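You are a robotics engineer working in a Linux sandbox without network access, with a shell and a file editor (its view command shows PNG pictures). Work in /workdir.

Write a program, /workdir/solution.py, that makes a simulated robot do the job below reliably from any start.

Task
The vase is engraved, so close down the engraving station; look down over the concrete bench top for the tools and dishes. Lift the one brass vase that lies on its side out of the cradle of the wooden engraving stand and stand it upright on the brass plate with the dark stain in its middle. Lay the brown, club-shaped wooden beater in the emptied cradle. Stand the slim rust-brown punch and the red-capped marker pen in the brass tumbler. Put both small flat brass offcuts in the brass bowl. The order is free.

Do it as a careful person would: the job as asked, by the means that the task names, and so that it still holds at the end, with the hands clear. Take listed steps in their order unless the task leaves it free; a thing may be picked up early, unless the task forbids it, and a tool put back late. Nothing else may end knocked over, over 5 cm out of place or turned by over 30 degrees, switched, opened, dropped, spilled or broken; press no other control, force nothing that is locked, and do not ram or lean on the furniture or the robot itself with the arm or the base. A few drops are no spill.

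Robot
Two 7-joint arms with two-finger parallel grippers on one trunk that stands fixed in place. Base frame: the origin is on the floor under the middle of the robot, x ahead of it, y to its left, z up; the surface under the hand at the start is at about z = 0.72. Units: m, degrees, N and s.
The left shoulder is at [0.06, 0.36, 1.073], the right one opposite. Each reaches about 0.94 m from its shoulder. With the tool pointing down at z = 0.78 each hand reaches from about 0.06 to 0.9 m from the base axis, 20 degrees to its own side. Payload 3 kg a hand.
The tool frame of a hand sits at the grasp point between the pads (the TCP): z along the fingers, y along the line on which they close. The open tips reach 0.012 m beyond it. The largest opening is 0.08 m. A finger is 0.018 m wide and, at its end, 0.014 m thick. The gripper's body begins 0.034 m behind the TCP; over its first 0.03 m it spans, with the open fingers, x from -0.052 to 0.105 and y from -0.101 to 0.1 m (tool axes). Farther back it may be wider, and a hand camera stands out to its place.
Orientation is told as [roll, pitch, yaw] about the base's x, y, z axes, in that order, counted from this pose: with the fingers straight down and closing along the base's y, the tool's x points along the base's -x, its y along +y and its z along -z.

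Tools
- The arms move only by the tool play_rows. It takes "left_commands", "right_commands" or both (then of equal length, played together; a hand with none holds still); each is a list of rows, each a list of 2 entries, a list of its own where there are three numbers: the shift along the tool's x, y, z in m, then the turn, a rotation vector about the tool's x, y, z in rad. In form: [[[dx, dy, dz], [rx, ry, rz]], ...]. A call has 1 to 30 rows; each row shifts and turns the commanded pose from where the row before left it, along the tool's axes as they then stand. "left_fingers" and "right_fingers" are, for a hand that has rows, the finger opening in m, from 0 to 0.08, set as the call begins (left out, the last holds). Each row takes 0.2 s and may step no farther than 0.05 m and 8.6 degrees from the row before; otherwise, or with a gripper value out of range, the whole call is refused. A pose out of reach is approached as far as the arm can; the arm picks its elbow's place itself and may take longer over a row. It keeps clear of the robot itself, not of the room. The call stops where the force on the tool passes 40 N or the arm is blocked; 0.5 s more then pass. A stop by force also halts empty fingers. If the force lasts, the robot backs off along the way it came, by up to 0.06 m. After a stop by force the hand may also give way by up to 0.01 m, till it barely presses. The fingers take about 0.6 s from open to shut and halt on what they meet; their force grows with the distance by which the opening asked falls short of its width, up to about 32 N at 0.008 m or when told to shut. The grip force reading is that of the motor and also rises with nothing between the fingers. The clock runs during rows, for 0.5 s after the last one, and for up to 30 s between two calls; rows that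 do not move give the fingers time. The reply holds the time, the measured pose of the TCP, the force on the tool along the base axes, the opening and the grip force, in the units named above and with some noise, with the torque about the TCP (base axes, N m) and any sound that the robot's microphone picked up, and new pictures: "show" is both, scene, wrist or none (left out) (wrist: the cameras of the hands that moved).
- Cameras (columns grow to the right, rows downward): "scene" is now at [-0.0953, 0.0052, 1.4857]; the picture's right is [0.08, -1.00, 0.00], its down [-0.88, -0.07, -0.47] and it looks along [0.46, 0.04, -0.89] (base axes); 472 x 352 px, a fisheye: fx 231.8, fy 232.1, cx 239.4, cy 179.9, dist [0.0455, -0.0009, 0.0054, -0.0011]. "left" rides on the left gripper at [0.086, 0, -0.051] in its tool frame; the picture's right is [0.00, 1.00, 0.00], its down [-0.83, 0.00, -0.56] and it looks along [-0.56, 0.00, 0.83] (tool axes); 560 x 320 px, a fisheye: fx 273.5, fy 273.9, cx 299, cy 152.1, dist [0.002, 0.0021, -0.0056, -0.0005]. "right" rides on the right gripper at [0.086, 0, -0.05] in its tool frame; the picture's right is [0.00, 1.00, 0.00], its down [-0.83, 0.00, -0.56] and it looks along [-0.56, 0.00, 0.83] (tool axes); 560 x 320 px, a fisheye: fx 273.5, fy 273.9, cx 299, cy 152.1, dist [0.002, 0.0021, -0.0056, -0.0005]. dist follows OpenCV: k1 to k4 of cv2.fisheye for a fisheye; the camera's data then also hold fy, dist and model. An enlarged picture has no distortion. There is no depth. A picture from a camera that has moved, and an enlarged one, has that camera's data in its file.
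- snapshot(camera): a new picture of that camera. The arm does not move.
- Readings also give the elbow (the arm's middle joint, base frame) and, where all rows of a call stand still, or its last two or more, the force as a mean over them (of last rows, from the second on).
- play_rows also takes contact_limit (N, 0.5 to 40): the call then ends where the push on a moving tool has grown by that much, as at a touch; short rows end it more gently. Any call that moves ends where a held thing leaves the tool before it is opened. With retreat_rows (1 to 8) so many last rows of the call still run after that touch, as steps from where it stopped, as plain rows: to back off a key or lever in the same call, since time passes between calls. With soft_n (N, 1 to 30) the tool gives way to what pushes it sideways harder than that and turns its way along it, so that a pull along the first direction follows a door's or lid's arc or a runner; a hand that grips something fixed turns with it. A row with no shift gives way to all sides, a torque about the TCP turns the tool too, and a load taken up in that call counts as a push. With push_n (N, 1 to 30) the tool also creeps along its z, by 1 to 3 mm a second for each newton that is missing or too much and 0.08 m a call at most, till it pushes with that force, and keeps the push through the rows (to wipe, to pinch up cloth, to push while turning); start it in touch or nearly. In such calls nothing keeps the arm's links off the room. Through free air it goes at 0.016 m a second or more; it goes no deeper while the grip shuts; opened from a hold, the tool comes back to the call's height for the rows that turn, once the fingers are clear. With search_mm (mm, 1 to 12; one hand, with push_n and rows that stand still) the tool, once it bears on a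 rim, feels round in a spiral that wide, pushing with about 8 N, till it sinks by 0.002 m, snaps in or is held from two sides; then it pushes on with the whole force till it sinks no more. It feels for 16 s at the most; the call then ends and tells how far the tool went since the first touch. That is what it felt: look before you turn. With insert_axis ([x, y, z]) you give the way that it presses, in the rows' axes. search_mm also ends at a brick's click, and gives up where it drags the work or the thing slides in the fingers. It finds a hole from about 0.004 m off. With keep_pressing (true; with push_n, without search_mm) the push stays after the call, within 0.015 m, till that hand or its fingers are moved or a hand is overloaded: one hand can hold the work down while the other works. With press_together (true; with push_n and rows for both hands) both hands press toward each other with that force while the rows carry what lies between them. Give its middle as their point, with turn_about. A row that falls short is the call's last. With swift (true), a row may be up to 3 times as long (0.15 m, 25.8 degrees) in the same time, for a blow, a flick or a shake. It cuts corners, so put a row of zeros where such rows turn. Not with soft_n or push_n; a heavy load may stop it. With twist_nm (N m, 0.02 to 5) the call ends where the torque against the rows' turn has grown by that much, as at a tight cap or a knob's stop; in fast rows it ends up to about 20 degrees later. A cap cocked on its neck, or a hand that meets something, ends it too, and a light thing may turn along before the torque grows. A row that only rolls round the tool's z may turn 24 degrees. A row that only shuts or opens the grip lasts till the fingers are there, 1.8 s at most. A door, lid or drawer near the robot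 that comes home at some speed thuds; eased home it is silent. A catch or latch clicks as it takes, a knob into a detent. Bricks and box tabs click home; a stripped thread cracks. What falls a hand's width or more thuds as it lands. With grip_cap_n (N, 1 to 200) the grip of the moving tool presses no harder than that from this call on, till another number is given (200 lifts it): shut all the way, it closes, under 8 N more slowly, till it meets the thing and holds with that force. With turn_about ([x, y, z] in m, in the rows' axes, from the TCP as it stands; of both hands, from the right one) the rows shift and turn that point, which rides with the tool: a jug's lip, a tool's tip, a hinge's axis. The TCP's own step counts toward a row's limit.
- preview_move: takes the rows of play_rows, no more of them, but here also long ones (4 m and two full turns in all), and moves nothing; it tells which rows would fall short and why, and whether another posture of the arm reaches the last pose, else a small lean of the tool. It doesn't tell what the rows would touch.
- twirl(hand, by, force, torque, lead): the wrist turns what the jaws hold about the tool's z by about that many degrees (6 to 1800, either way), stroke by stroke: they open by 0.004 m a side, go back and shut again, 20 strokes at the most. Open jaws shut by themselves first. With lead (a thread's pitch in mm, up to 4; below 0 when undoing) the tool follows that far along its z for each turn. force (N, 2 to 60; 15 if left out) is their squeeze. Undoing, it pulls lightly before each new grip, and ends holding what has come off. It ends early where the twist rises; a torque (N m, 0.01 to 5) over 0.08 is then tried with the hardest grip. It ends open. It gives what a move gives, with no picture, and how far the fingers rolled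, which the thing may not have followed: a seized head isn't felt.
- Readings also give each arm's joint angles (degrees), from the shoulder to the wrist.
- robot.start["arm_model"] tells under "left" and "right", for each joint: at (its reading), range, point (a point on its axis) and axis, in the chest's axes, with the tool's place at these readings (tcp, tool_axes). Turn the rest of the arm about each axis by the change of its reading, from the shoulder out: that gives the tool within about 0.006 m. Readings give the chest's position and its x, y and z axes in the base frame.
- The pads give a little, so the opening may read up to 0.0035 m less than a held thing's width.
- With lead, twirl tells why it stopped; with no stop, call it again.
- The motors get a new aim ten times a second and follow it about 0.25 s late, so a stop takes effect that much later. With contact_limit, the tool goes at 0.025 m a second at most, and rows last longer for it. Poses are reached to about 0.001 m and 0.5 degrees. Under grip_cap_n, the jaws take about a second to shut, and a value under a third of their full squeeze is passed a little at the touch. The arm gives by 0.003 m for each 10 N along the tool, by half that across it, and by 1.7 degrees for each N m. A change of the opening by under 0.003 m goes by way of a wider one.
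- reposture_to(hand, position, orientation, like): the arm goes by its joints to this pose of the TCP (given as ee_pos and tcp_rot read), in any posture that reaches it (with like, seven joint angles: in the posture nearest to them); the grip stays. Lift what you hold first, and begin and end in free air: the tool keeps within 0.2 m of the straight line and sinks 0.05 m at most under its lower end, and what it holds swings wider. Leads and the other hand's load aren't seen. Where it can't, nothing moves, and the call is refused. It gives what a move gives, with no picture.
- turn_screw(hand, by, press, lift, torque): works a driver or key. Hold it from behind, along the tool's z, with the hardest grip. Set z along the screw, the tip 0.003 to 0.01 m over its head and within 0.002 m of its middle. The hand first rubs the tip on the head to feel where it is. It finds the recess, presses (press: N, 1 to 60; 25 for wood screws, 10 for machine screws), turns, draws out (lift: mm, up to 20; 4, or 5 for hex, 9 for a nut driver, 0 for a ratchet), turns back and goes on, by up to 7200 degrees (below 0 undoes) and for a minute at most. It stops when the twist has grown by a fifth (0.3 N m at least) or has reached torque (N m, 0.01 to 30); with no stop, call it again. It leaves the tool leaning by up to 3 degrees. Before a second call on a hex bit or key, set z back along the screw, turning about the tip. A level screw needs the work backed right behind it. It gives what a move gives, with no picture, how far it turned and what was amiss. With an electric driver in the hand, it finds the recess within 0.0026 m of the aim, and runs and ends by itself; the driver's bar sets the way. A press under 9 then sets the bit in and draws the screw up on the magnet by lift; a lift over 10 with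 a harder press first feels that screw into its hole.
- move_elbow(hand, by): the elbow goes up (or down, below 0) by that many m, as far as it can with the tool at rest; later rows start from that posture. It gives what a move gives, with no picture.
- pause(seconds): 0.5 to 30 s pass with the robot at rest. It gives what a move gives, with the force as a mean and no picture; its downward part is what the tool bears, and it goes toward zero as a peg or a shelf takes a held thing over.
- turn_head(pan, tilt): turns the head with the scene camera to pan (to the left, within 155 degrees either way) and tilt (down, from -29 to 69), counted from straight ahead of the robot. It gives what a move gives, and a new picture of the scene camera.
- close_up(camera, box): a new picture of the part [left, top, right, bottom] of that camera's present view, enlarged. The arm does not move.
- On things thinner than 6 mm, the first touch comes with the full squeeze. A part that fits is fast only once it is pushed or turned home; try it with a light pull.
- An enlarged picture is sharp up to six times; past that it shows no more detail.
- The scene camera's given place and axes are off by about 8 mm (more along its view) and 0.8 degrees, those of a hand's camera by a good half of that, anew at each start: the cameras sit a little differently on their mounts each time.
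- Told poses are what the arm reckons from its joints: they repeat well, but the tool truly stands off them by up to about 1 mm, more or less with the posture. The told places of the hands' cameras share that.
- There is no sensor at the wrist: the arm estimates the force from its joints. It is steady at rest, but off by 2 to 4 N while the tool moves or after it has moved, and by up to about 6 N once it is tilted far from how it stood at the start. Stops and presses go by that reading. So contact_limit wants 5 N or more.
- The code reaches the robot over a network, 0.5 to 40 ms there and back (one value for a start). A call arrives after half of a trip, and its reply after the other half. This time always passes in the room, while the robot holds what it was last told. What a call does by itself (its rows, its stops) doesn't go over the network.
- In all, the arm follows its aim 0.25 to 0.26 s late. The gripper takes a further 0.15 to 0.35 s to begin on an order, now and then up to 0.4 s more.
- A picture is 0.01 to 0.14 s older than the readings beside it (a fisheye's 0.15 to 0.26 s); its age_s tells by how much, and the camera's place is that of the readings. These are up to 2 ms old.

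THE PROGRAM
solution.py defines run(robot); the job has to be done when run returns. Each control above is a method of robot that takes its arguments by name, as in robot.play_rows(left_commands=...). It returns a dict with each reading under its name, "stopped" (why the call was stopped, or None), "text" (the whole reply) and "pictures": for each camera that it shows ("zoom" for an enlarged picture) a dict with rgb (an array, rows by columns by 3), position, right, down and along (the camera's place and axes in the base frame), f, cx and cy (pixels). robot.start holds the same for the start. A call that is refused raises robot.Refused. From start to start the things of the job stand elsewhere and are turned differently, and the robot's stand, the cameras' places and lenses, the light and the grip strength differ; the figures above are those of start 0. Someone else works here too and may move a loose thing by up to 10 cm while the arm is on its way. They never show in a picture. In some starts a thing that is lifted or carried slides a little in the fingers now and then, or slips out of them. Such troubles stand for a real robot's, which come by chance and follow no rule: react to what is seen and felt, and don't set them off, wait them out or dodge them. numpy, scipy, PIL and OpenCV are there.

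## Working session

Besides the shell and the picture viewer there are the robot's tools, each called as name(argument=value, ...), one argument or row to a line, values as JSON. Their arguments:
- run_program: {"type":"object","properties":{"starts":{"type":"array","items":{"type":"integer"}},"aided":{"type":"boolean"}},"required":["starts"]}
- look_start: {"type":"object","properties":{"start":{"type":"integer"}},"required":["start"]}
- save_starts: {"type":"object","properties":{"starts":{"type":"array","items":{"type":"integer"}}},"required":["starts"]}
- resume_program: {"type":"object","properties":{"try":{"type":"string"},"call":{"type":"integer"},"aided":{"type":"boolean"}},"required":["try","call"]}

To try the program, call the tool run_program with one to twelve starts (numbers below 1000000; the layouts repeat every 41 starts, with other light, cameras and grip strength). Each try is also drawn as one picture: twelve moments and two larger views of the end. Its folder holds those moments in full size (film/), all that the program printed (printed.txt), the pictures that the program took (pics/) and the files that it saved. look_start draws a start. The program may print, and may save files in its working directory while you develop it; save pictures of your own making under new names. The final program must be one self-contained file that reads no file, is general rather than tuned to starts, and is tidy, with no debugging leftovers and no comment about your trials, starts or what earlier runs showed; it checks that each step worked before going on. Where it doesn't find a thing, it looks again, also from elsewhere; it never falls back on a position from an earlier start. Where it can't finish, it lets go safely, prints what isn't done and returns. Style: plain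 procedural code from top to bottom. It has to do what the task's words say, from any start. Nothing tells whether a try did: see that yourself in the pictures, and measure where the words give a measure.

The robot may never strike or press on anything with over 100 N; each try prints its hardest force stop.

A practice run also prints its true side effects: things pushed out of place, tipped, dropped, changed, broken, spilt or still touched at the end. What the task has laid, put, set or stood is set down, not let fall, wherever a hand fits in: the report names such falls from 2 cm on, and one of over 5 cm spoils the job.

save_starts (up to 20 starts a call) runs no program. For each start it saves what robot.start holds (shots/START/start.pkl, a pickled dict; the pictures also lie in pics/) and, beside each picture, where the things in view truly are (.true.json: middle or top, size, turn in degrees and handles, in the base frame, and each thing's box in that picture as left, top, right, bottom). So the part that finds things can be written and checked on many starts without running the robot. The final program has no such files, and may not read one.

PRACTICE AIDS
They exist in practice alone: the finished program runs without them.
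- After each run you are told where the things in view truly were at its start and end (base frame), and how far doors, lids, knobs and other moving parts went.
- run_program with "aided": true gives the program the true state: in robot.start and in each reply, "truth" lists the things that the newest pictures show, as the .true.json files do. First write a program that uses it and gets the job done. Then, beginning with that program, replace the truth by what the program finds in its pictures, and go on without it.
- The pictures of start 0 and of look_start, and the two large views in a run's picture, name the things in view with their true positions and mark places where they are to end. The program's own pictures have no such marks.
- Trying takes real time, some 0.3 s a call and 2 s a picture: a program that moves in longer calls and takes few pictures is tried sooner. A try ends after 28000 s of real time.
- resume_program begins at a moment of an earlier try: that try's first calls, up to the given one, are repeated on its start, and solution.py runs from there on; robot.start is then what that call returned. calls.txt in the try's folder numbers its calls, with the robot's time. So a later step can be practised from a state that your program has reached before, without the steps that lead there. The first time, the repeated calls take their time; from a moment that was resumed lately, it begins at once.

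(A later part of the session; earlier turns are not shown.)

```bash
cd /workdir && cat src/5_*.py
```

```text
# ------------------------------------------------------------------ planning

CELL, ROOM_CORNER, ROOM_CELLS = 0.0125, np.array([-0.35, -1.0, 0.7]), np.array([120, 176, 72])

GOALS = {'first offcut': 'bowl', 'second offcut': 'bowl', 'punch': 'tumbler', 'pen': 'tumbler', 'vase': 'plate',
         'beater': 'cradle'}

# For each thing, in m: the opening to come with, its width in the fingers, how high over it the hand comes and
# leaves, and how high over its goal.
SIZES = {'first offcut': (0.038, 0.016, 0.1, 0.07), 'second offcut': (0.038, 0.016, 0.1, 0.07),
         'punch': (0.026, 0.01, 0.1, 0.115), 'pen': (0.037, 0.018, 0.1, 0.14),
         'vase': (0.06, 0.033, 0.08, 0.05), 'beater': (0.06, 0.034, 0.1, 0.05)}

# Ways to grip: from where to where along the axis (mm), the least and most lean of the fingers toward +x,
# how far askew they may come, and an extra cost.
OFFCUT_GRIPS = [(-6, 6, -15, 15, 0, 0), (-15, 15, -35, 35, 0, 0.7), (-12, 12, -35, 35, 28, 1.5),
                (-22, 22, -35, 35, 20, 3)]
GRIPS = {'first offcut': OFFCUT_GRIPS, 'second offcut': OFFCUT_GRIPS,
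         'punch': [(-49, -45, 15, 30, 0, 0), (-50, -42, 5, 42, 0, 0.7)],
         'pen': [(-56, -48, 15, 35, 0, 0), (48, 54, -35, -15, 0, 0),
                 (-58, -44, 5, 45, 0, 0.7), (44, 56, -45, -5, 0, 0.7)],
         'vase': [(-43, -43, 25, 25, 0, 0), (-43, -43, 5, 25, 0, 2)],
         'beater': [(-35, 15, -28, 28, 0, 0), (-65, 45, -30, 30, 0, 1)]}
SHIFT_GRIPS = {'punch': [(-25, 15, -20, 20, 0, 0), (-50, 26, -42, 42, 0, 1)],
               'pen': [(-25, 25, -20, 20, 0, 0), (-58, 56, -45, 45, 0, 1)],
               'beater': [(-35, 15, -28, 28, 0, 0), (-100, 80, -35, 35, 0, 2)]}
VASE_HOLD = np.array([0.041, 0.024, 61.5])   # held by the neck, the vase swings till its mouth rests on the hand
NO_WAY = 20
LEVERS = np.radians([0.55, 0.55, 0.45, 0.45, 0.25, 0.3, 0.16])   # about how far a degree of each joint moves the hand


def surroundings(hand, but=None):
    """All that this arm has to keep clear of, with the other one at rest: a search tree and a coarse distance map."""
    head = np.c_[grid([-0.12], [0], np.arange(0.8, 1.55, 0.07)), np.full(11, 0.08)]
    balls = np.vstack([head, column_balls(hand)] + [rests[other]['balls'] for other in SIDE if other != hand])
    shell = unit(box_points([-1, -1, -1], [1, 1, 1], 0.7))
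    base = plane_points(np.array([0.06, 0, 0.74]), (0.105, 0.49), 0.015)
    cloud = np.vstack([*surfaces(but), *base, *(balls[:, None, :3] + balls[:, None, 3:] * shell)])
    empty = np.ones(ROOM_CELLS, bool)
    empty[cells_of(cloud)] = False
    return cKDTree(cloud, balanced_tree=False, compact_nodes=False), distance_transform_edt(empty, CELL)


def cells_of(points):
    return tuple(np.moveaxis(np.clip(((points - ROOM_CORNER) / CELL).astype(int), 0, ROOM_CELLS - 1), -1, 0))


def strain(share):
    """The cost of having only this share of the room that is wanted."""
    return 1 / np.clip(share, 0.04, 1) - 1 + 20 * np.maximum(0.04 - share, 0)


def crowding(room, balls, tcp):
    """The cost of sets of balls for coming near to anything; the farther from the TCP, the more room they want."""
    reach = np.linalg.norm(balls[..., :3] - tcp[..., None, :], axis=-1)
    wanted = np.minimum(0.006 + 0.18 * reach, 0.04)
    tree, coarse = room
    gap = coarse[cells_of(balls[..., :3])]
    near = gap - balls[..., 3] < np.minimum(wanted, 0.02) + CELL
    gap[near] = tree.query(balls[near][:, :3])[0]
    gap = np.minimum(gap, np.where(reach < 0.05, 1, balls[..., 2] - BENCH)) - balls[..., 3]
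    return strain((gap / wanted).min(-1))


def hand_cost(room, p, R, opening):
    balls = hand_balls(opening)
    cost = in_parts(lambda p, R: crowding(room, placed(balls, p, R), p), p.reshape(-1, 3), R.reshape(-1, 3, 3))
    return cost.reshape(p.shape[:-1])


def arm_cost(room, hand, q):
    """The cost of postures for coming near a joint's limit or the full stretch, and for crowding the links."""
    low, high = arms[hand]['range'].T
    limits = strain(np.minimum(np.minimum(q - low, high - q).min(-1) / 22, (q[..., 3] - 29) / 16))
    rows = q.reshape(-1, 7)
    return limits + crowding(room, link_balls(hand, rows)[:, 2:], forward(hand, rows)[0]).reshape(q.shape[:-1])


def held(holds, p, R):
    """Centre and axes of a thing in the hand. A hold is its centre's x and z and its pitch, in the tool's frame."""
    return p + holds[..., :1] * R[..., 0] + holds[..., 1:2] * R[..., 2], R @ tool_axes(0, holds[..., 2] + 90)


def load_costs(room, name, hold, p, R):
    """A held thing's cost for crowding or swinging over, and that for going very low or where a fall does harm."""
    rings = rings_of(name)[::3]
    middles = rings.mean(1)
    centre, axes = held(hold, p, R)
    balls = placed(np.c_[middles, np.linalg.norm(rings[:, 0] - middles, axis=1)], centre, axes)
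    cost = crowding(room, balls, p)
    if name == 'vase':
        pitch = np.degrees(np.arctan2(R[..., 2, 0], -R[..., 2, 2]))
        cost += np.maximum(np.abs(pitch + 20) - 52, 0) / 3
    harm = 6 * np.maximum(centre[..., 2] - 0.83, 0) + 120 * np.maximum(bench_edge() + 0.18 - centre[..., 0], 0) ** 2
    harm += 3 * ramp(np.minimum(p[..., 2], balls[..., 2].min(-1)), 0.82, 0.76)
    for dish in {'tumbler', 'bowl', 'plate'} & set(things):
        outside = np.linalg.norm(balls[..., :2] - things[dish][0][:2], axis=-1).min(-1) - rings_of(dish).max()
        harm += 1.5 * ramp(outside, 0.08, 0.01)
    return cost, harm


def bench_edge():
    return things['cradle'][0][0] - 0.59


def cheapest(count, cost, *arrays):
    """The rows of least cost, of the cost and of each array."""
    order = np.argsort(cost, kind='stable')[:count]
    return [array[order] for array in (cost, *arrays)]


def raised(poses, height):
    return poses + np.multiply.outer(height, [0, 0, 1, 0, 0])


def backed(poses, distance):
    """Poses drawn back along the fingers."""
    return np.concatenate([poses[..., :3] - distance * frames(poses)[1][..., 2], poses[..., 3:]], -1)


def is_cradled():
    return things['vase'][0][2] > 0.95


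def stands(name):
    return abs(things[name][1][2, 0]) > 0.9


def grip_paths(name, grips):
    """The poses on the way in to grips, and the holds they give.

    A grip is a place along the thing, a lean, a skew, the camera's side (1 for +x) and the length of the way in."""
    along, lean, skew, side, way = grips.T
    centre, axes = things[name][0], turned('y', 90) if stands(name) else things[name][1]
    p = centre + np.multiply.outer(along, axes[:, 0])
    if name != 'vase':
        tips = 0.012 * np.cos(np.radians(lean)) + 0.009 * np.abs(np.sin(np.radians(lean)))
        p[:, 2] += np.maximum(0.004, 0.0006 + tips - 0.8 * SHAPES[name][1])
    elif is_cradled():
        p[:, 2] = np.maximum(p[:, 2], CRADLED + 0.0025)   # any lower, the fingertips meet the cradle's bed
    poses = np.c_[p, heading(axes) + 90 * (1 + side), side * (lean + np.degrees(np.arcsin(axes[2, 0])))]
    offset = np.einsum('ni,nij->nj', centre - p, frames(poses)[1])
    poses[:, 3] += skew
    outside = backed(poses, way[:, None]) if stands(name) else raised(poses, way)
    holds = np.tile(VASE_HOLD, (len(p), 1)) if name == 'vase' else np.c_[offset[:, ::2], side * (90 - lean)]
    return np.linspace(outside, poses, 3, axis=1), holds


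def goal_poses(name, spot, holds, draws):
    """Poses that set a held thing down on a spot or else at its goal. Draws, from -1 to 1, settle what is free."""
    goal = GOALS[name]
    centre, axes = spot or things[goal]
    floor = centre * [1, 1, 0] + BENCH * UP
    yaw, end = 180 * draws[:, 0], np.zeros(len(draws))
    ahead = np.c_[np.cos(np.radians(yaw)), np.sin(np.radians(yaw)), end]
    level = wrap(90 - holds[:, 2], 180)
    if spot:
        yaw, pitch, point = heading(axes) + 180 * (holds[:, 2] > 0), level, centre + 0.001 * UP
    elif goal == 'cradle':
        yaw, pitch = heading(axes) + 180 * (yaw > 0), level - np.sign(yaw) * (8 + 3 * draws[:, 1])
        point = floor + 0.342 * UP - 0.025 * np.abs(draws[:, 2:]) * axes[:, 0]
    elif goal == 'bowl':
        pitch = level + 25 * draws[:, 1]
        pile = 0.008 * sum(GOALS[other] == goal for other in done)
        point = floor + (0.016 + np.maximum(pile + 0.008 * np.abs(draws[:, 1:2]), 0.012 * np.abs(draws[:, 2:]))) * UP
    else:
        sense = np.sign(holds[:, 0] * np.sin(np.radians(holds[:, 2])) + holds[:, 1] * np.cos(np.radians(holds[:, 2])))
        end = sense * SHAPES[name][0][-1][0][1, 0, 0]
        pitch, point = wrap(90 * (1 - sense) - holds[:, 2]), floor + (0.004 if goal == 'plate' else 0.008) * UP
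        other = {'pen': 'punch', 'punch': 'pen'}.get(name)
        if other in done:
            aside = unit((centre - things[other][0]) * [1, 1, 0])
            pitch, point = pitch + 7 * ahead @ aside, point + 0.012 * aside
        elif other:
            pitch, point = pitch - 13 * np.sign(pitch), point - 0.004 * np.sign(pitch)[:, None] * ahead
    poses = np.c_[np.zeros((len(draws), 3)), yaw, pitch]
    middle, axes = held(holds, *frames(poses))
    poses[:, :3] = point - middle - end[:, None] * axes[..., 0]
    return poses


def approaches(room, hand, paths, opening, cost, count):
    """Postures from which rows can follow paths of poses: the costs, postures and row numbers of the best."""
    cost = cost + hand_cost(room, *frames(paths), opening).max(1)
    cost, index = cheapest(len(cost) * 2 // 3, cost, np.arange(len(cost)))
    q, miss = solve(hand, paths[index, 0])
    course, worst = follow(hand, q, paths[index, 1:])
    cost += 3000 * np.maximum(miss, worst) + arm_cost(room, hand, np.concatenate([q[:, None], course], 1)).max(1)
    cost += strain(25 / np.abs(course[:, -1] - q).max(1).clip(1))
    return cheapest(count, cost, q, index)


def route_costs(room, hand, corners, count, opening, load):
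    """Courses of so many evenly spaced postures through sets of corners, with their whole costs and their dangers."""
    sweeps = np.linalg.norm(np.diff(corners, axis=1, prepend=corners[:, :1]) * LEVERS, axis=2).cumsum(1)
    along = np.linspace(0, sweeps[:, -1], count).T
    rows = np.vstack([np.transpose([np.interp(at, sweep, angles) for angles in route.T])
                      for at, sweep, route in zip(along, sweeps, corners)])
    if load and load[0] in ('vase', 'beater'):
        rows = levelled(hand, rows)
    p, R, _, _ = forward(hand, rows)
    cost, harm = load_costs(room, *load, p, R) if load else (0 * p[:, 2], ramp(p[:, 2], 0.92, 0.8))
    costs = np.reshape([arm_cost(room, hand, rows), hand_cost(room, p, R, opening), cost], (3, -1, count))
    unavoidable = np.maximum(costs[..., :1] * ramp(along, 0.2, 0.08), costs[..., -1:] * ramp(along[:, ::-1], 0.2, 0.08))
    courses = rows.reshape(-1, count, 7)
    steps = np.linalg.norm(np.diff(courses, axis=1) * LEVERS, axis=2)
    danger = (costs - unavoidable).max(2).sum(0) + strain(3 * steps.mean(1) / steps.max(1).clip(1e-6))
    return danger + steps.sum(1) * (0.5 + (0.2 * costs.sum(0) + 0.5 * harm.reshape(-1, count)).mean(1)), danger, courses


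def plan_route(room, hand, start, end, opening, load=None, enough=0.6):
    """A course of postures from start to end, after its cost and its danger; a load is (name, hold)."""
    corners = np.linspace(start, end, 5)
    p, R, _, _ = forward(hand, corners[1:4])
    lift = nudge(hand, corners[1:4], p + 0.01 * UP, R, np.zeros((3, 7)))[0] - corners[1:4]
    corners = corners[None]
    for spread in (20, 20, 15, 15, 10, 10, 8, 6, 5, 4, 3, 0):
        cost, danger, courses = route_costs(room, hand, corners, 140, opening, load)
        cost, danger, courses, corners = cheapest(5, cost, danger, courses, corners)
        if danger[0] < enough or not spread:
            return cost[0], danger[0], courses[0]
        trials = corners[np.arange(140) % len(corners)]
        noise = dice.normal(size=(140, 4, 8)) * dice.uniform(0, spread, (140, 1, 1))
        noise = noise[:, :3] * 0.7 + noise[:, 3:] * 0.7
        trials[:, 1:4] += noise[..., :7] * dice.uniform(0, 1, (140, 1, 1)) + noise[..., 7:] * lift.clip(-3, 3)
        corners = np.vstack([corners, cheapest(7, route_costs(room, hand, trials, 32, opening, load)[0], trials)[1]])


def plan_goal(room, hand, name, spot, cost, q, holds, thorough=False):
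    """The best way to set a thing down from any of some postures: (cost, which posture, draws, course)."""
    _, width, _, drop = SIZES[name]
    which, draws = np.arange(2400) % len(q), dice.uniform(-1, 1, (2400, 3))
    poses = goal_poses(name, spot, holds[which], draws)
    paths = np.stack([raised(poses, drop), raised(poses, drop / 2), poses, backed(poses, 0.07)], 1)
    cost = cost[which] + 0.4 * np.abs(draws[:, 1:]).sum(1) * (GOALS[name] in ('bowl', 'cradle'))
    cost, ends, index = approaches(room, hand, paths, width + 0.014, cost, 300)
    least = cost + 0.8 * np.linalg.norm((ends - q[which[index]]) * LEVERS, axis=1)
    best = np.inf, 0, None, None
    for least, cost, end, i in zip(*cheapest(6 if thorough else 3, least, cost, ends, index)):
        if least + (0 if thorough else 1.5) < min(best[0], NO_WAY):
            load = name, holds[which[i]]
            way, _, course = plan_route(room, hand, q[which[i]], end, width, load, enough=0 if thorough else 1)
            best = min(best, (cost + way, which[i], draws[i], course), key=lambda plan: plan[0])
    return best


def plan_job(name, spot=None):
    """The best way to take a thing so that it can be set down on the spot or else at its goal."""
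    opening, _, rise, _ = SIZES[name]
    ways = SHIFT_GRIPS.get(name, GRIPS[name]) if spot else GRIPS[name]
    ways = np.array(ways, float)[np.arange(1800) % len(ways)].T
    side = np.ones(1800) if name == 'vase' else dice.choice([-1.0, 1.0], 1800)
    skew, short = dice.uniform(-1, 1, 1800) * (180 if stands(name) else ways[4]), dice.random(1800) < 0.25
    grips = np.c_[dice.uniform(*ways[:2]) / 1000, dice.uniform(*ways[2:4]), skew, side, rise / (1 + short)]
    paths, holds = grip_paths(name, grips)
    extra = ways[5] + 2 * short + NO_WAY * (name == 'beater') * (paths[:, 0, 4] < -18)
    extra += 4 * sum(np.linalg.norm(paths[:, -1, :3] - bump, axis=1) < 0.012 for bump in bumps)
    plan = dict(cost=np.inf)
    for hand in SIDE:
        room = surroundings(hand, but=name)
        cost, q, index = approaches(room, hand, paths, opening, extra, 1200)
        usable = cost < min(cost[0] + 6, NO_WAY)
        if usable.any():
            total, best, _, _ = plan_goal(room, hand, name, spot, cost[usable], q[usable], holds[index[usable]])
            if total < plan['cost']:
                plan = dict(cost=total, name=name, spot=spot, hand=hand, posture=q[best], grip=grips[index[best]])
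    return plan


def cheaper(plan, other):
    return other if other['cost'] < plan['cost'] else plan


def free_spots(name):
    """Some places on the bench, near a thing and clear of all else, where it could lie."""
    coarse = surroundings('left', but=name)[1]
    places = things['cradle'][0] * [1, 1, 0] + dice.uniform([-0.53, -0.45, 0], [-0.22, 0.24, 0], (1500, 3))
    places[:, 2] = BENCH + SHAPES[name][1]
    axes = turned('z', dice.uniform(-180, 180, (1500, 1)))
    ends = places[:, None] + np.linspace(-1, 1, 5)[:, None] * axes[:, None, :, 0] * rings_of(name)[-1, 0, 0]
    cost = strain(coarse[cells_of(ends)].min(1) / 0.06) + strain(coarse[cells_of(ends + 0.1 * UP)].min(1) / 0.14)
    cost += 2 * np.linalg.norm(places - things[name][0], axis=1) + np.abs(places[:, 1]) + dice.uniform(0, 0.7, 1500)
    cost += 30 * np.maximum(bench_edge() + 0.04 - ends[..., 0].min(1), 0)
    return list(zip(*cheapest(10, cost, places, axes)[1:]))


def plan_shift(name):
    """The best way to lay a thing on a free spot from which its goal can be reached, costed with that second move."""
    lying, best = things[name], dict(cost=np.inf)
    for tried, spot in enumerate(free_spots(name)):
        things[name] = spot
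        onward = plan_job(name)['cost']
        things[name] = lying
        if onward < min(NO_WAY, best['cost']):
            plan = plan_job(name, spot)
            best = cheaper(best, dict(plan, cost=plan['cost'] + onward - 1))
        if best['cost'] < 4 + tried:
            break
    return best


def choose(names):
    """The next move: the first easy one in the order given, or else the least hard."""
    best = dict(cost=np.inf)
    for name in names:
        best = cheaper(best, plan_job(name))
        if best['cost'] > 6.5:
            best = cheaper(best, plan_shift(name))
        if best['cost'] < 9:
            break
    return best
```

```bash
cd /workdir && cat src/6_*.py src/7_*.py
```

```text
# -------------------------------------------------------------------- moving

def call(control, **arguments):
    """Use one of the robot's controls and keep its readings."""
    reply = control(**arguments)
    now.update(reply)
    return reply


def over(target, height):
    return target[0] + height * UP, target[1]


def behind(target, distance):
    return target[0] - distance * target[1][:, 2], target[1]


def rows_to(hand, target, count):
    """So many equal rows from where the tool is to a target, which is a place and axes."""
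    (p, R), (goal, goal_axes) = pose(hand), target
    turn = Rotation.from_matrix(R.T @ goal_axes).as_rotvec() / count
    return [[((goal - p) @ R @ Rotation.from_rotvec(i * turn).as_matrix() / count).tolist(), turn.tolist()]
            for i in range(count)]


def apart(hand, target):
    """How far the tool is from a pose, in metres and degrees."""
    (p, R), (goal, goal_axes) = pose(hand), target
    return np.linalg.norm(goal - p), np.degrees(Rotation.from_matrix(R.T @ goal_axes).magnitude())


def glide(robot, hand, target, step=0.015, **options):
    """Move straight to a pose; tell why the move was stopped, if it was."""
    way, turn = apart(hand, target)
    rows = rows_to(hand, target, int(max(way / step, turn / 5)) + 1)
    for first in range(0, len(rows), 30):
        if call(robot.play_rows, **{hand + '_commands': rows[first:first + 30]}, **options)['stopped']:
            break
    return now['stopped']


def reach(robot, hand, target, **options):
    """Move straight to a pose through free air."""
    stopped = glide(robot, hand, target, **options)
    if stopped or apart(hand, target)[0] > 0.008:
        raise RuntimeError(stopped or f'the {hand} arm fell short')


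def set_fingers(robot, hand, opening, rows=5):
    call(robot.play_rows, **{hand + '_commands': [[[0, 0, 0], [0, 0, 0]]] * rows, hand + '_fingers': opening})


def travel(robot, hand, course):
    """Take an arm along a course of postures, in hops that are nearly straight for both joints and tool."""
    p, R, _, _ = forward(hand, course)
    first, most = 0, len(course)
    while first < len(course) - 1:
        last = first + 1
        for end in range(first + 2, min(first + most + 1, len(course))):
            line, chord = (np.linspace(some[first], some[end], end - first + 1) for some in (course, p))
            astray = np.linalg.norm((line - course[first:end + 1]) * LEVERS, axis=1).max()
            if astray > 0.012 or np.abs(chord - p[first:end + 1]).max() > 0.04:
                break
            last = end
        orientation = Rotation.from_matrix(R[last] @ tool_axes(0, 0)).as_euler('xyz', degrees=True)
        try:
            call(robot.reposture_to, hand=hand, position=p[last].tolist(), orientation=orientation.tolist(),
                 like=course[last].tolist())
        except robot.Refused:
            if last - first > 6:
                most = (last - first) // 2
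                continue
            reach(robot, hand, (p[last], R[last]))
        if now['stopped'] or np.abs(link_balls(hand, joints(hand)) - link_balls(hand, course[last])).max() > 0.08:
            raise RuntimeError(now['stopped'] or f'the {hand} arm left its course')
        first = last


def go_to(robot, hand, posture):
    """Take an empty hand to a posture."""
    if np.abs(joints(hand) - posture).max() < 5:
        return
    room = surroundings(hand)
    for most in (2, 4, 7, 10):
        _, danger, course = plan_route(room, hand, joints(hand), posture, now[hand + '_width'])
        if danger < most:
            return travel(robot, hand, course)
    raise RuntimeError(f'there is no free way for the {hand} arm')


def park(robot, but=None):
    for hand in rests:
        if hand != but:
            go_to(robot, hand, rests[hand]['posture'])


def move_both(robot, left_pose):
    """Take the left hand to a pose high over the bench, and the right hand to its mirror image."""
    targets = {hand: frames(np.multiply(left_pose, [1, side, 1, side, 1])) for hand, side in SIDE.items()}
    count = int(max(np.max(np.divide(apart(hand, targets[hand]), (0.03, 6))) for hand in SIDE)) + 1
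    rows = {hand: rows_to(hand, targets[hand], count) + [[[0, 0, 0], [0, 0, 0]]] * 2 for hand in SIDE}
    for first in range(0, count + 2, 30):
        call(robot.play_rows, **{hand + '_commands': rows[hand][first:first + 30] for hand in SIDE})


# ------------------------------------------------------------------- looking

# Poses of the left hand, mirrored for the right one: to look over the bench from above and from the side,
# and to rest and watch the other hand, with the fingers out of the line of sight.
VIEWPOINTS = [[0.45, 0.3, 1.22, 0, 34], [0.5, 0.2, 1.3, -15, 5], [0.55, 0.48, 1.25, -30, 25]]
SIDE_VIEWPOINT = [0.33, 0.62, 1.25, -72, -3]
REST = [0.33, 0.62, 1.25, -72, -22]
MIDDLE, AREA = np.array([0.5, 0, BENCH]), (0.34, 0.72)   # the part of the bench that is searched, and half its sides
# The least score that counts as having found a thing; they are looked for in this order.
SURE = {'vase': 0.33, 'plate': 0.45, 'bowl': 0.6, 'tumbler': 0.55, 'beater': 0.48, 'pen': 0.52,
        'first offcut': 0.45, 'second offcut': 0.45, 'punch': 0.62}


def note_lens(camera, picture):
    """Keep a camera's data; for a hand's camera, in the frame of its tool."""
    p, R = pose(camera) if camera in SIDE else (np.zeros(3), np.eye(3))
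    lenses[camera] = dict(picture, camera=camera, position=(picture['position'] - p) @ R,
                          **{axis: picture[axis] @ R for axis in ('right', 'down', 'along')})


def zoom(robot, camera, box):
    return make_view(call(robot.close_up, camera=camera, box=[int(edge) for edge in box])['pictures']['zoom'], camera)


def look(robot, point, radius, cameras=CAMERAS):
    """Views of what is around a point, from each camera that faces it."""
    call(robot.pause, seconds=0.5)
    views = []
    for camera in cameras:
        lens = lenses[camera]
        p, R = pose(camera) if camera in SIDE else (np.zeros(3), np.eye(3))
        sight = dict(lens, position=p + R @ lens['position'],
                     **{axis: R @ lens[axis] for axis in ('right', 'down', 'along')})
        size = np.array(lens['rgb'].shape[1::-1])
        middle, half = project(sight, point), lens['f'] * radius / np.linalg.norm(point - sight['position'])
        if (middle < -half / 2).any() or (middle > size + half / 2).any():
            continue
        if half > 130:
            views.append(make_view(call(robot.snapshot, camera=camera)['pictures'][camera], camera))
        else:
            middle = np.clip(middle, half, size - half)
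            views.append(zoom(robot, camera, [*(middle - half), *(middle + half)]))
    return views


def locate(name, views, origin, half, more_views=()):
    """Look for a thing on a level plane and note where it is; what is in it goes along. Tell whether it was found.

    A faint or partial fit will do where the best one of all lies just where the thing was last seen."""
    score, place, angle, shown = search(name, views, origin, half, more_views)[0]
    stayed = name in things and name not in done and np.linalg.norm(place - things[name][0]) < 0.01
    if shown < 0.7 or score < SURE[name] + 0.06 * (name in done) - 0.15 * stayed:
        return stayed and score > 0.15
    for other in done:
        if GOALS[other] == name:
            things[other] = things[other][0] + place - things[name][0], things[other][1]
    things[name] = place, turned('z', angle)
    return True


def relocate(name, views, rough, shift, turn, least, lowest=0):
    """Look for a round thing close to a rough pose; note its pose if it scores enough. Tell whether it was found."""
    centre, axes = rough
    if name == 'vase' and not is_cradled():
        views = masked(views, BENCH, name)

    def pose_of(changes):
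        return centre + changes[:, :3], axes @ turned('yz', changes[:, 3:])

    change, score = fit_pose(name, views, pose_of, [shift] * 3 + [turn] * 2, 0.05, lowest)
    if score > least:
        things[name] = tuple(part[0] for part in pose_of(change[None]))
    return score > least


def locate_in_cradle(views):
    """Look for the vase at the cradle's height, lying with its foot away from the robot. The cradle is under it."""
    fits = []
    for y in np.arange(-0.3, 0.6, 0.2):
        (x, dy, angle), score = fit_pose('vase', views, lambda changes: (
            [0.82, y, CRADLED] + changes * [1, 1, 0], turned('z', changes[:, 2:])), (0.14, 0.13, 40), 0)
        fits.append((score, [0.82 + x, y + dy, CRADLED], angle))
    score, place, angle = max(fits)
    if score > SURE['vase']:
        things['vase'] = np.array(place), turned('z', angle)
        things.setdefault('cradle', things['vase'])
    return score > SURE['vase']


def locate_fallen(views, more_views):
    """Look for the vase on the bench or the plate, lying or standing."""
    middle = MIDDLE + 0.045 * UP
    views, more_views = (masked(some, BENCH, 'vase') for some in (views, more_views))
    _, place, angle, _ = search('vase', views, middle, AREA, more_views)[0]
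    lying = ((0.02, 0.02, 0.02, 10, 10), lambda changes: (
        place + changes[:, :3], turned('z', angle) @ turned('yz', changes[:, 3:])))
    standing = ((0.34, 0.6), lambda changes: (
        middle + np.insert(changes, 2, 0.108, 1), np.tile(turned('y', 90), (len(changes), 1, 1))))
    fits = []
    for spread, pose_of in (lying, standing):
        change, score = fit_pose('vase', views + more_views, pose_of, spread, 0)
        fits.append((score, *(part[0] for part in pose_of(change[None]))))
    score, *found = max(fits, key=lambda fit: fit[0])
    if score > SURE['vase']:
        things['vase'] = tuple(found)
    return score > SURE['vase']


def locate_anywhere(name, views, more_views):
    """Look for a thing all over the bench; if it has gone missing, also on the plate and propped on anything."""
    middle = MIDDLE + SHAPES[name][1] * UP
    if locate(name, views, middle, AREA, more_views):
        return True
    if name not in GOALS or name in done or 'plate' not in things:
        return False
    half = 0.04 + rings_of(name)[..., 0].max()
    if locate(name, views, np.array([*things['plate'][0][:2], middle[2] + 0.005]), (half, half), more_views):
        return True
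    return GOALS[name] != 'bowl' and any(
        relocate(name, views + more_views, (place, turned('z', angle)), 0.03, 25, SURE[name])
        for _, place, angle, _ in search(name, views, middle, AREA, more_views))


def locate_again(name, views):
    """Look for a thing around where it was last seen."""
    centre, axes = things[name]
    propped = name == 'vase' or abs(axes[2, 0]) > 0.001
    if propped and relocate(name, views, things[name], 0.02, 10, SURE[name]):
        return True
    return locate(name, views, centre, (0.125, 0.125))


def in_place(name, views):
    """Tell whether a thing is seen at its goal, about as it was left there."""
    goal = GOALS[name]
    if goal == 'bowl':
        return refine(name, views, things[name][0], heading(things[name][1]))[0] > 0.11
    if not relocate(name, views, things[name], 0.025, 18, 0.3, BENCH + 0.075 * (goal == 'tumbler')):
        return False
    centre, axes = things[name]
    off, upright = np.linalg.norm((centre - things[goal][0])[:2]), abs(axes[2, 0])
    if goal == 'cradle':
        return off < 0.07 and upright < 0.4
    return off < 0.04 and upright > (0.98 if goal == 'plate' else 0.8)


def survey(robot, viewpoint):
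    """Look over the bench with both hands and the head, and find all things; the hands end at rest."""
    cradle_area = np.array([0.82, 0.12, CRADLED]), 0.33
    raised_views = look(robot, *cradle_area, SIDE)
    move_both(robot, viewpoint)
    views = [zoom(robot, hand, [149, 2, 449, 302]) for hand in SIDE]
    move_both(robot, SIDE_VIEWPOINT)
    side_views = [zoom(robot, hand, [189, 22, 409, 242]) for hand in SIDE]
    move_both(robot, REST)
    rests.update({hand: dict(posture=joints(hand), balls=body_balls(hand)) for hand in SIDE})
    note_lens('scene', call(robot.turn_head, pan=0, tilt=48)['pictures']['scene'])
    views.append(zoom(robot, 'scene', [139, 70, 339, 270]))
    raised_views += look(robot, *cradle_area, ['scene'])
    calibrate(views + side_views)
    learn_concrete(views + side_views)
    for name in sorted(SURE, key=done.__contains__):
        if name in ('vase', 'beater') and name in done:
            if in_place(name, raised_views + (views + side_views) * (name == 'vase')):
                unsure.discard(name)
                continue
            unsure.add(name)
        if name == 'vase':
            found = locate_in_cradle(raised_views) or locate_fallen(views, side_views)
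        else:
            found = locate_anywhere(name, views, side_views)
        if found and name in done:
            done.remove(name)
            unsure.discard(name)


def look_around(robot, hand, point, but=None):
    """Find the loose things near a hand anew, and again if one has moved. Give the views and what was found."""
    for _ in range(3):
        views = look(robot, point, 0.2)
        if len(ties) < 70:
            calibrate([view for view in views if view['camera'] == hand])
        near = {name: things[name][0] for name in SURE if name in things and name not in done + [but]
                and np.linalg.norm(things[name][0] - point) < 0.28}
        found = [name for name in near if locate_again(name, views)]
        if not any(has_moved(name, near[name]) for name in found):
            break
    return views, found


def has_moved(name, centre):
    return np.linalg.norm(things[name][0] - centre) > 0.02


def has_gone(robot, dish):
    """Look at a dish once more and tell whether it is now seen somewhere else."""
    centre = things[dish][0]
    locate_again(dish, look(robot, centre, 0.2))
    return has_moved(dish, centre)


def slid(hold, changes):
    """Holds after the thing has slid along and across its axis and then turned about the TCP."""
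    along, across, turn = changes.T
    centre = (hold[0] + 1j * hold[1] + (along + 1j * across) * 1j * np.exp(-1j * np.radians(hold[2])))
    centre = centre * np.exp(-1j * np.radians(turn))
    return np.c_[centre.real, centre.imag, hold[2] + turn]


def measure_hold(name, hand, hold, views):
    """How a round thing sits in the fingers now."""
    change, score = fit_pose(name, views, lambda changes: held(slid(hold, changes), *pose(hand)),
                             (0.04, 0.016, 40), 0.25)
    return slid(hold, change[None])[0] if score > 0.3 else hold
```

```bash
cd /workdir && cat src/8_*.py
```

```text
# ------------------------------------------------------------------- the job

def gripped(name, hand):
    width = SIZES[name][1]
    return 0.5 * width < now[hand + '_width'] < width + 0.012 and now[hand + '_grip_force'] > 5


def check_grip(name, hand):
    if not gripped(name, hand):
        raise RuntimeError(f'the {name} is not in the fingers')


def take(robot, plan):
    """Look at a thing from close by, grip it and lift it. Give its hold, or None if the plan no longer fits."""
    name, hand, opening = plan['name'], plan['hand'], SIZES[plan['name']][0]
    (path,), _ = grip_paths(name, plan['grip'][None])
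    cost = hand_cost(surroundings(hand, but=name), *frames(path), opening).max()
    set_fingers(robot, hand, opening, rows=1)
    go_to(robot, hand, plan['posture'])
    if name not in look_around(robot, hand, things[name][0])[1]:
        raise RuntimeError(f'the {name} is not where it was')
    (path,), (hold,) = grip_paths(name, plan['grip'][None])
    outside, target = frames(path[0]), frames(path[-1])
    way, turn = apart(hand, outside)
    if way > 0.02 or turn > 12 or hand_cost(surroundings(hand, but=name), *frames(path), opening).max() > 2 * cost + 2:
        return None
    reach(robot, hand, outside)
    try:
        if not glide(robot, hand, (target[0] + 0.008 * unit(outside[0] - target[0]), target[1]), contact_limit=8):
            glide(robot, hand, target, step=0.0016, contact_limit=8)
        if apart(hand, target)[0] > 0.006:
            bumps.append(target[0])
            raise RuntimeError(f'the hand did not get to the {name}')
        set_fingers(robot, hand, 0, rows=6)
        for lifted, step in ((over(target, 0.015), 0.005), (outside, 0.015)):
            check_grip(name, hand)
            reach(robot, hand, lifted, step=step)
        check_grip(name, hand)
    except RuntimeError:
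        if gripped(name, hand):
            glide(robot, hand, target, contact_limit=8)
        set_fingers(robot, hand, opening)
        glide(robot, hand, outside, contact_limit=10)
        raise
    return hold


def let_go(robot, name, hand):
    """Open the fingers just enough, and draw back along them."""
    width = SIZES[name][1]
    set_fingers(robot, hand, width + (0.024 if width > 0.03 else 0.011))
    reach(robot, hand, behind(pose(hand), 0.07), step=0.01)


def set_down(robot, name, hand, hold, spot):
    """Carry a thing over a spot or else its goal, look at both, and lower it till it touches. Tell whether it rests.

    The hold is kept up to date in place."""
    _, width, _, drop = SIZES[name]
    dish = None if spot or GOALS[name] == 'cradle' else GOALS[name]
    room = surroundings(hand, but=name)
    cost, _, draws, course = plan_goal(room, hand, name, spot, np.zeros(1), joints(hand)[None], hold[None], True)
    if cost > NO_WAY:
        return False
    travel(robot, hand, course)
    check_grip(name, hand)
    things[name] = held(hold, *pose(hand))
    views, found = look_around(robot, hand, (things[name][0] + (spot or things[GOALS[name]])[0]) / 2, but=name)
    if dish and dish not in found:
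        aim = things[dish][0]
        travel(robot, hand, course[::-1])
        things[name] = held(hold, *pose(hand))
        if dish not in look_around(robot, hand, aim, but=name)[1] or has_moved(dish, aim):
            return False
        travel(robot, hand, course)
        views = look(robot, pose(hand)[0], 0.2)
    if GOALS[name] != 'bowl':
        hold[:] = measure_hold(name, hand, hold, views)
    target = frames(goal_poses(name, spot, hold[None], draws[None])[0])
    way, turn = apart(hand, over(target, drop))
    if way > 0.03 or turn > 15 or hand_cost(surroundings(hand, but=name), *target, width + 0.014) > NO_WAY:
        return False
    reach(robot, hand, over(target, drop))
    if not glide(robot, hand, over(target, 0.012), contact_limit=6):
        glide(robot, hand, over(target, 0 if dish == 'bowl' else -0.015), step=0.0012, contact_limit=5)
    things[name] = held(hold, *pose(hand))
    if gripped(name, hand) and pose(hand)[0][2] < target[0][2] + 0.02 and not (dish and has_gone(robot, dish)):
        return True
    set_fingers(robot, hand, 0 if gripped(name, hand) else width + 0.014, rows=3)
    reach(robot, hand, over(target, drop))
    return False


def carry_out(robot, plan):
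    """Make one move and check it. A thing that cannot be brought to its goal is laid on a free spot."""
    name, hand, spot = plan['name'], plan['hand'], plan['spot']
    park(robot, but=hand)
    hold = take(robot, plan)
    if hold is None:
        return
    for attempt in range(9):
        try:
            if set_down(robot, name, hand, hold, spot):
                break
        except (RuntimeError, robot.Refused) as trouble:
            print(trouble)
        if not gripped(name, hand):
            del things[name]
            raise RuntimeError(f'the {name} slipped out of the fingers')
        if attempt >= 3:
            spot = free_spots(name)[attempt - 3]
    else:
        p, R = pose(hand)
        glide(robot, hand, (np.array([p[0], p[1], BENCH]), R), contact_limit=6)
        things[name] = held(hold, *pose(hand))
        let_go(robot, name, hand)
        raise RuntimeError(f'the {name} was lowered where the hand stood')
    things[name] = held(hold, *pose(hand))
    let_go(robot, name, hand)
    if spot:
        things[name] = things[name][0] * [1, 1, 0] + spot[0] * UP, turned('z', heading(things[name][1]))
        if not plan['spot']:
            raise RuntimeError(f'the {name} was laid aside')
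        return
    if GOALS[name] == 'bowl':
        things[name][0][2] = BENCH + 0.015 + 0.007 * sum(GOALS[other] == 'bowl' for other in done)
    done.append(name)
    if not in_place(name, look(robot, things[name][0], 0.2)):
        unsure.add(name)
        raise RuntimeError(f'the {name} is not seen in its place')


def work(robot):
    """Move one thing after another; look over the bench at first, after each mishap, and at the end."""
    tries = dict.fromkeys(GOALS, 0)
    looks, fresh = 0, False
    while True:
        looked_enough = looks >= len(VIEWPOINTS)
        plan = dict(cost=np.inf)
        if 'cradle' in things and (looked_enough or set(SHAPES) <= set(things)):
            emptied = 'vase' in things and not is_cradled()
            plan = choose([name for name, goal in GOALS.items() if name not in done and tries[name] < 8
                           and name in things and goal in things and (goal != 'cradle' or emptied)])
        if plan['cost'] < NO_WAY:
            tries[plan['name']] += 1
            fresh = False
            try:
                carry_out(robot, plan)
                continue
            except (RuntimeError, robot.Refused) as trouble:
                print(trouble)
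                looks = 0
        elif fresh and (looked_enough or len(done) == len(GOALS)):
            return
        park(robot)
        survey(robot, VIEWPOINTS[looks % len(VIEWPOINTS) if len(done) < len(GOALS) else 0])
        looks, fresh = looks + 1, True


def run(robot):
    now.update(robot.start)
    read_arms(robot.start)
    for hand in SIDE:
        note_lens(hand, robot.start['pictures'][hand])
    try:
        work(robot)
    except (RuntimeError, robot.Refused) as trouble:
        print(trouble)
    for name, goal in GOALS.items():
        if name not in done:
            print(f'Not done: the {name} has not been put in its place, the {goal}.')
        elif name in unsure:
            print(f'Not sure: the {name} was let go at the {goal} but is not seen there.')
```

```bash
cd /workdir && cat src/*.py > solution.py && python -m py_compile solution.py && (python -m pyflakes solution.py 2>/dev/null || true) && md5sum solution.py && grep -nE "truth|open\(|pickle|np\.load|imread|np\.save" solution.py; free -m
```

```text
13a426393e00befda70324987678fb1c  solution.py
               total        used        free      shared  buff/cache   available
Mem:            3984         350        3676          13         163        3634
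Swap:              0           0           0
```

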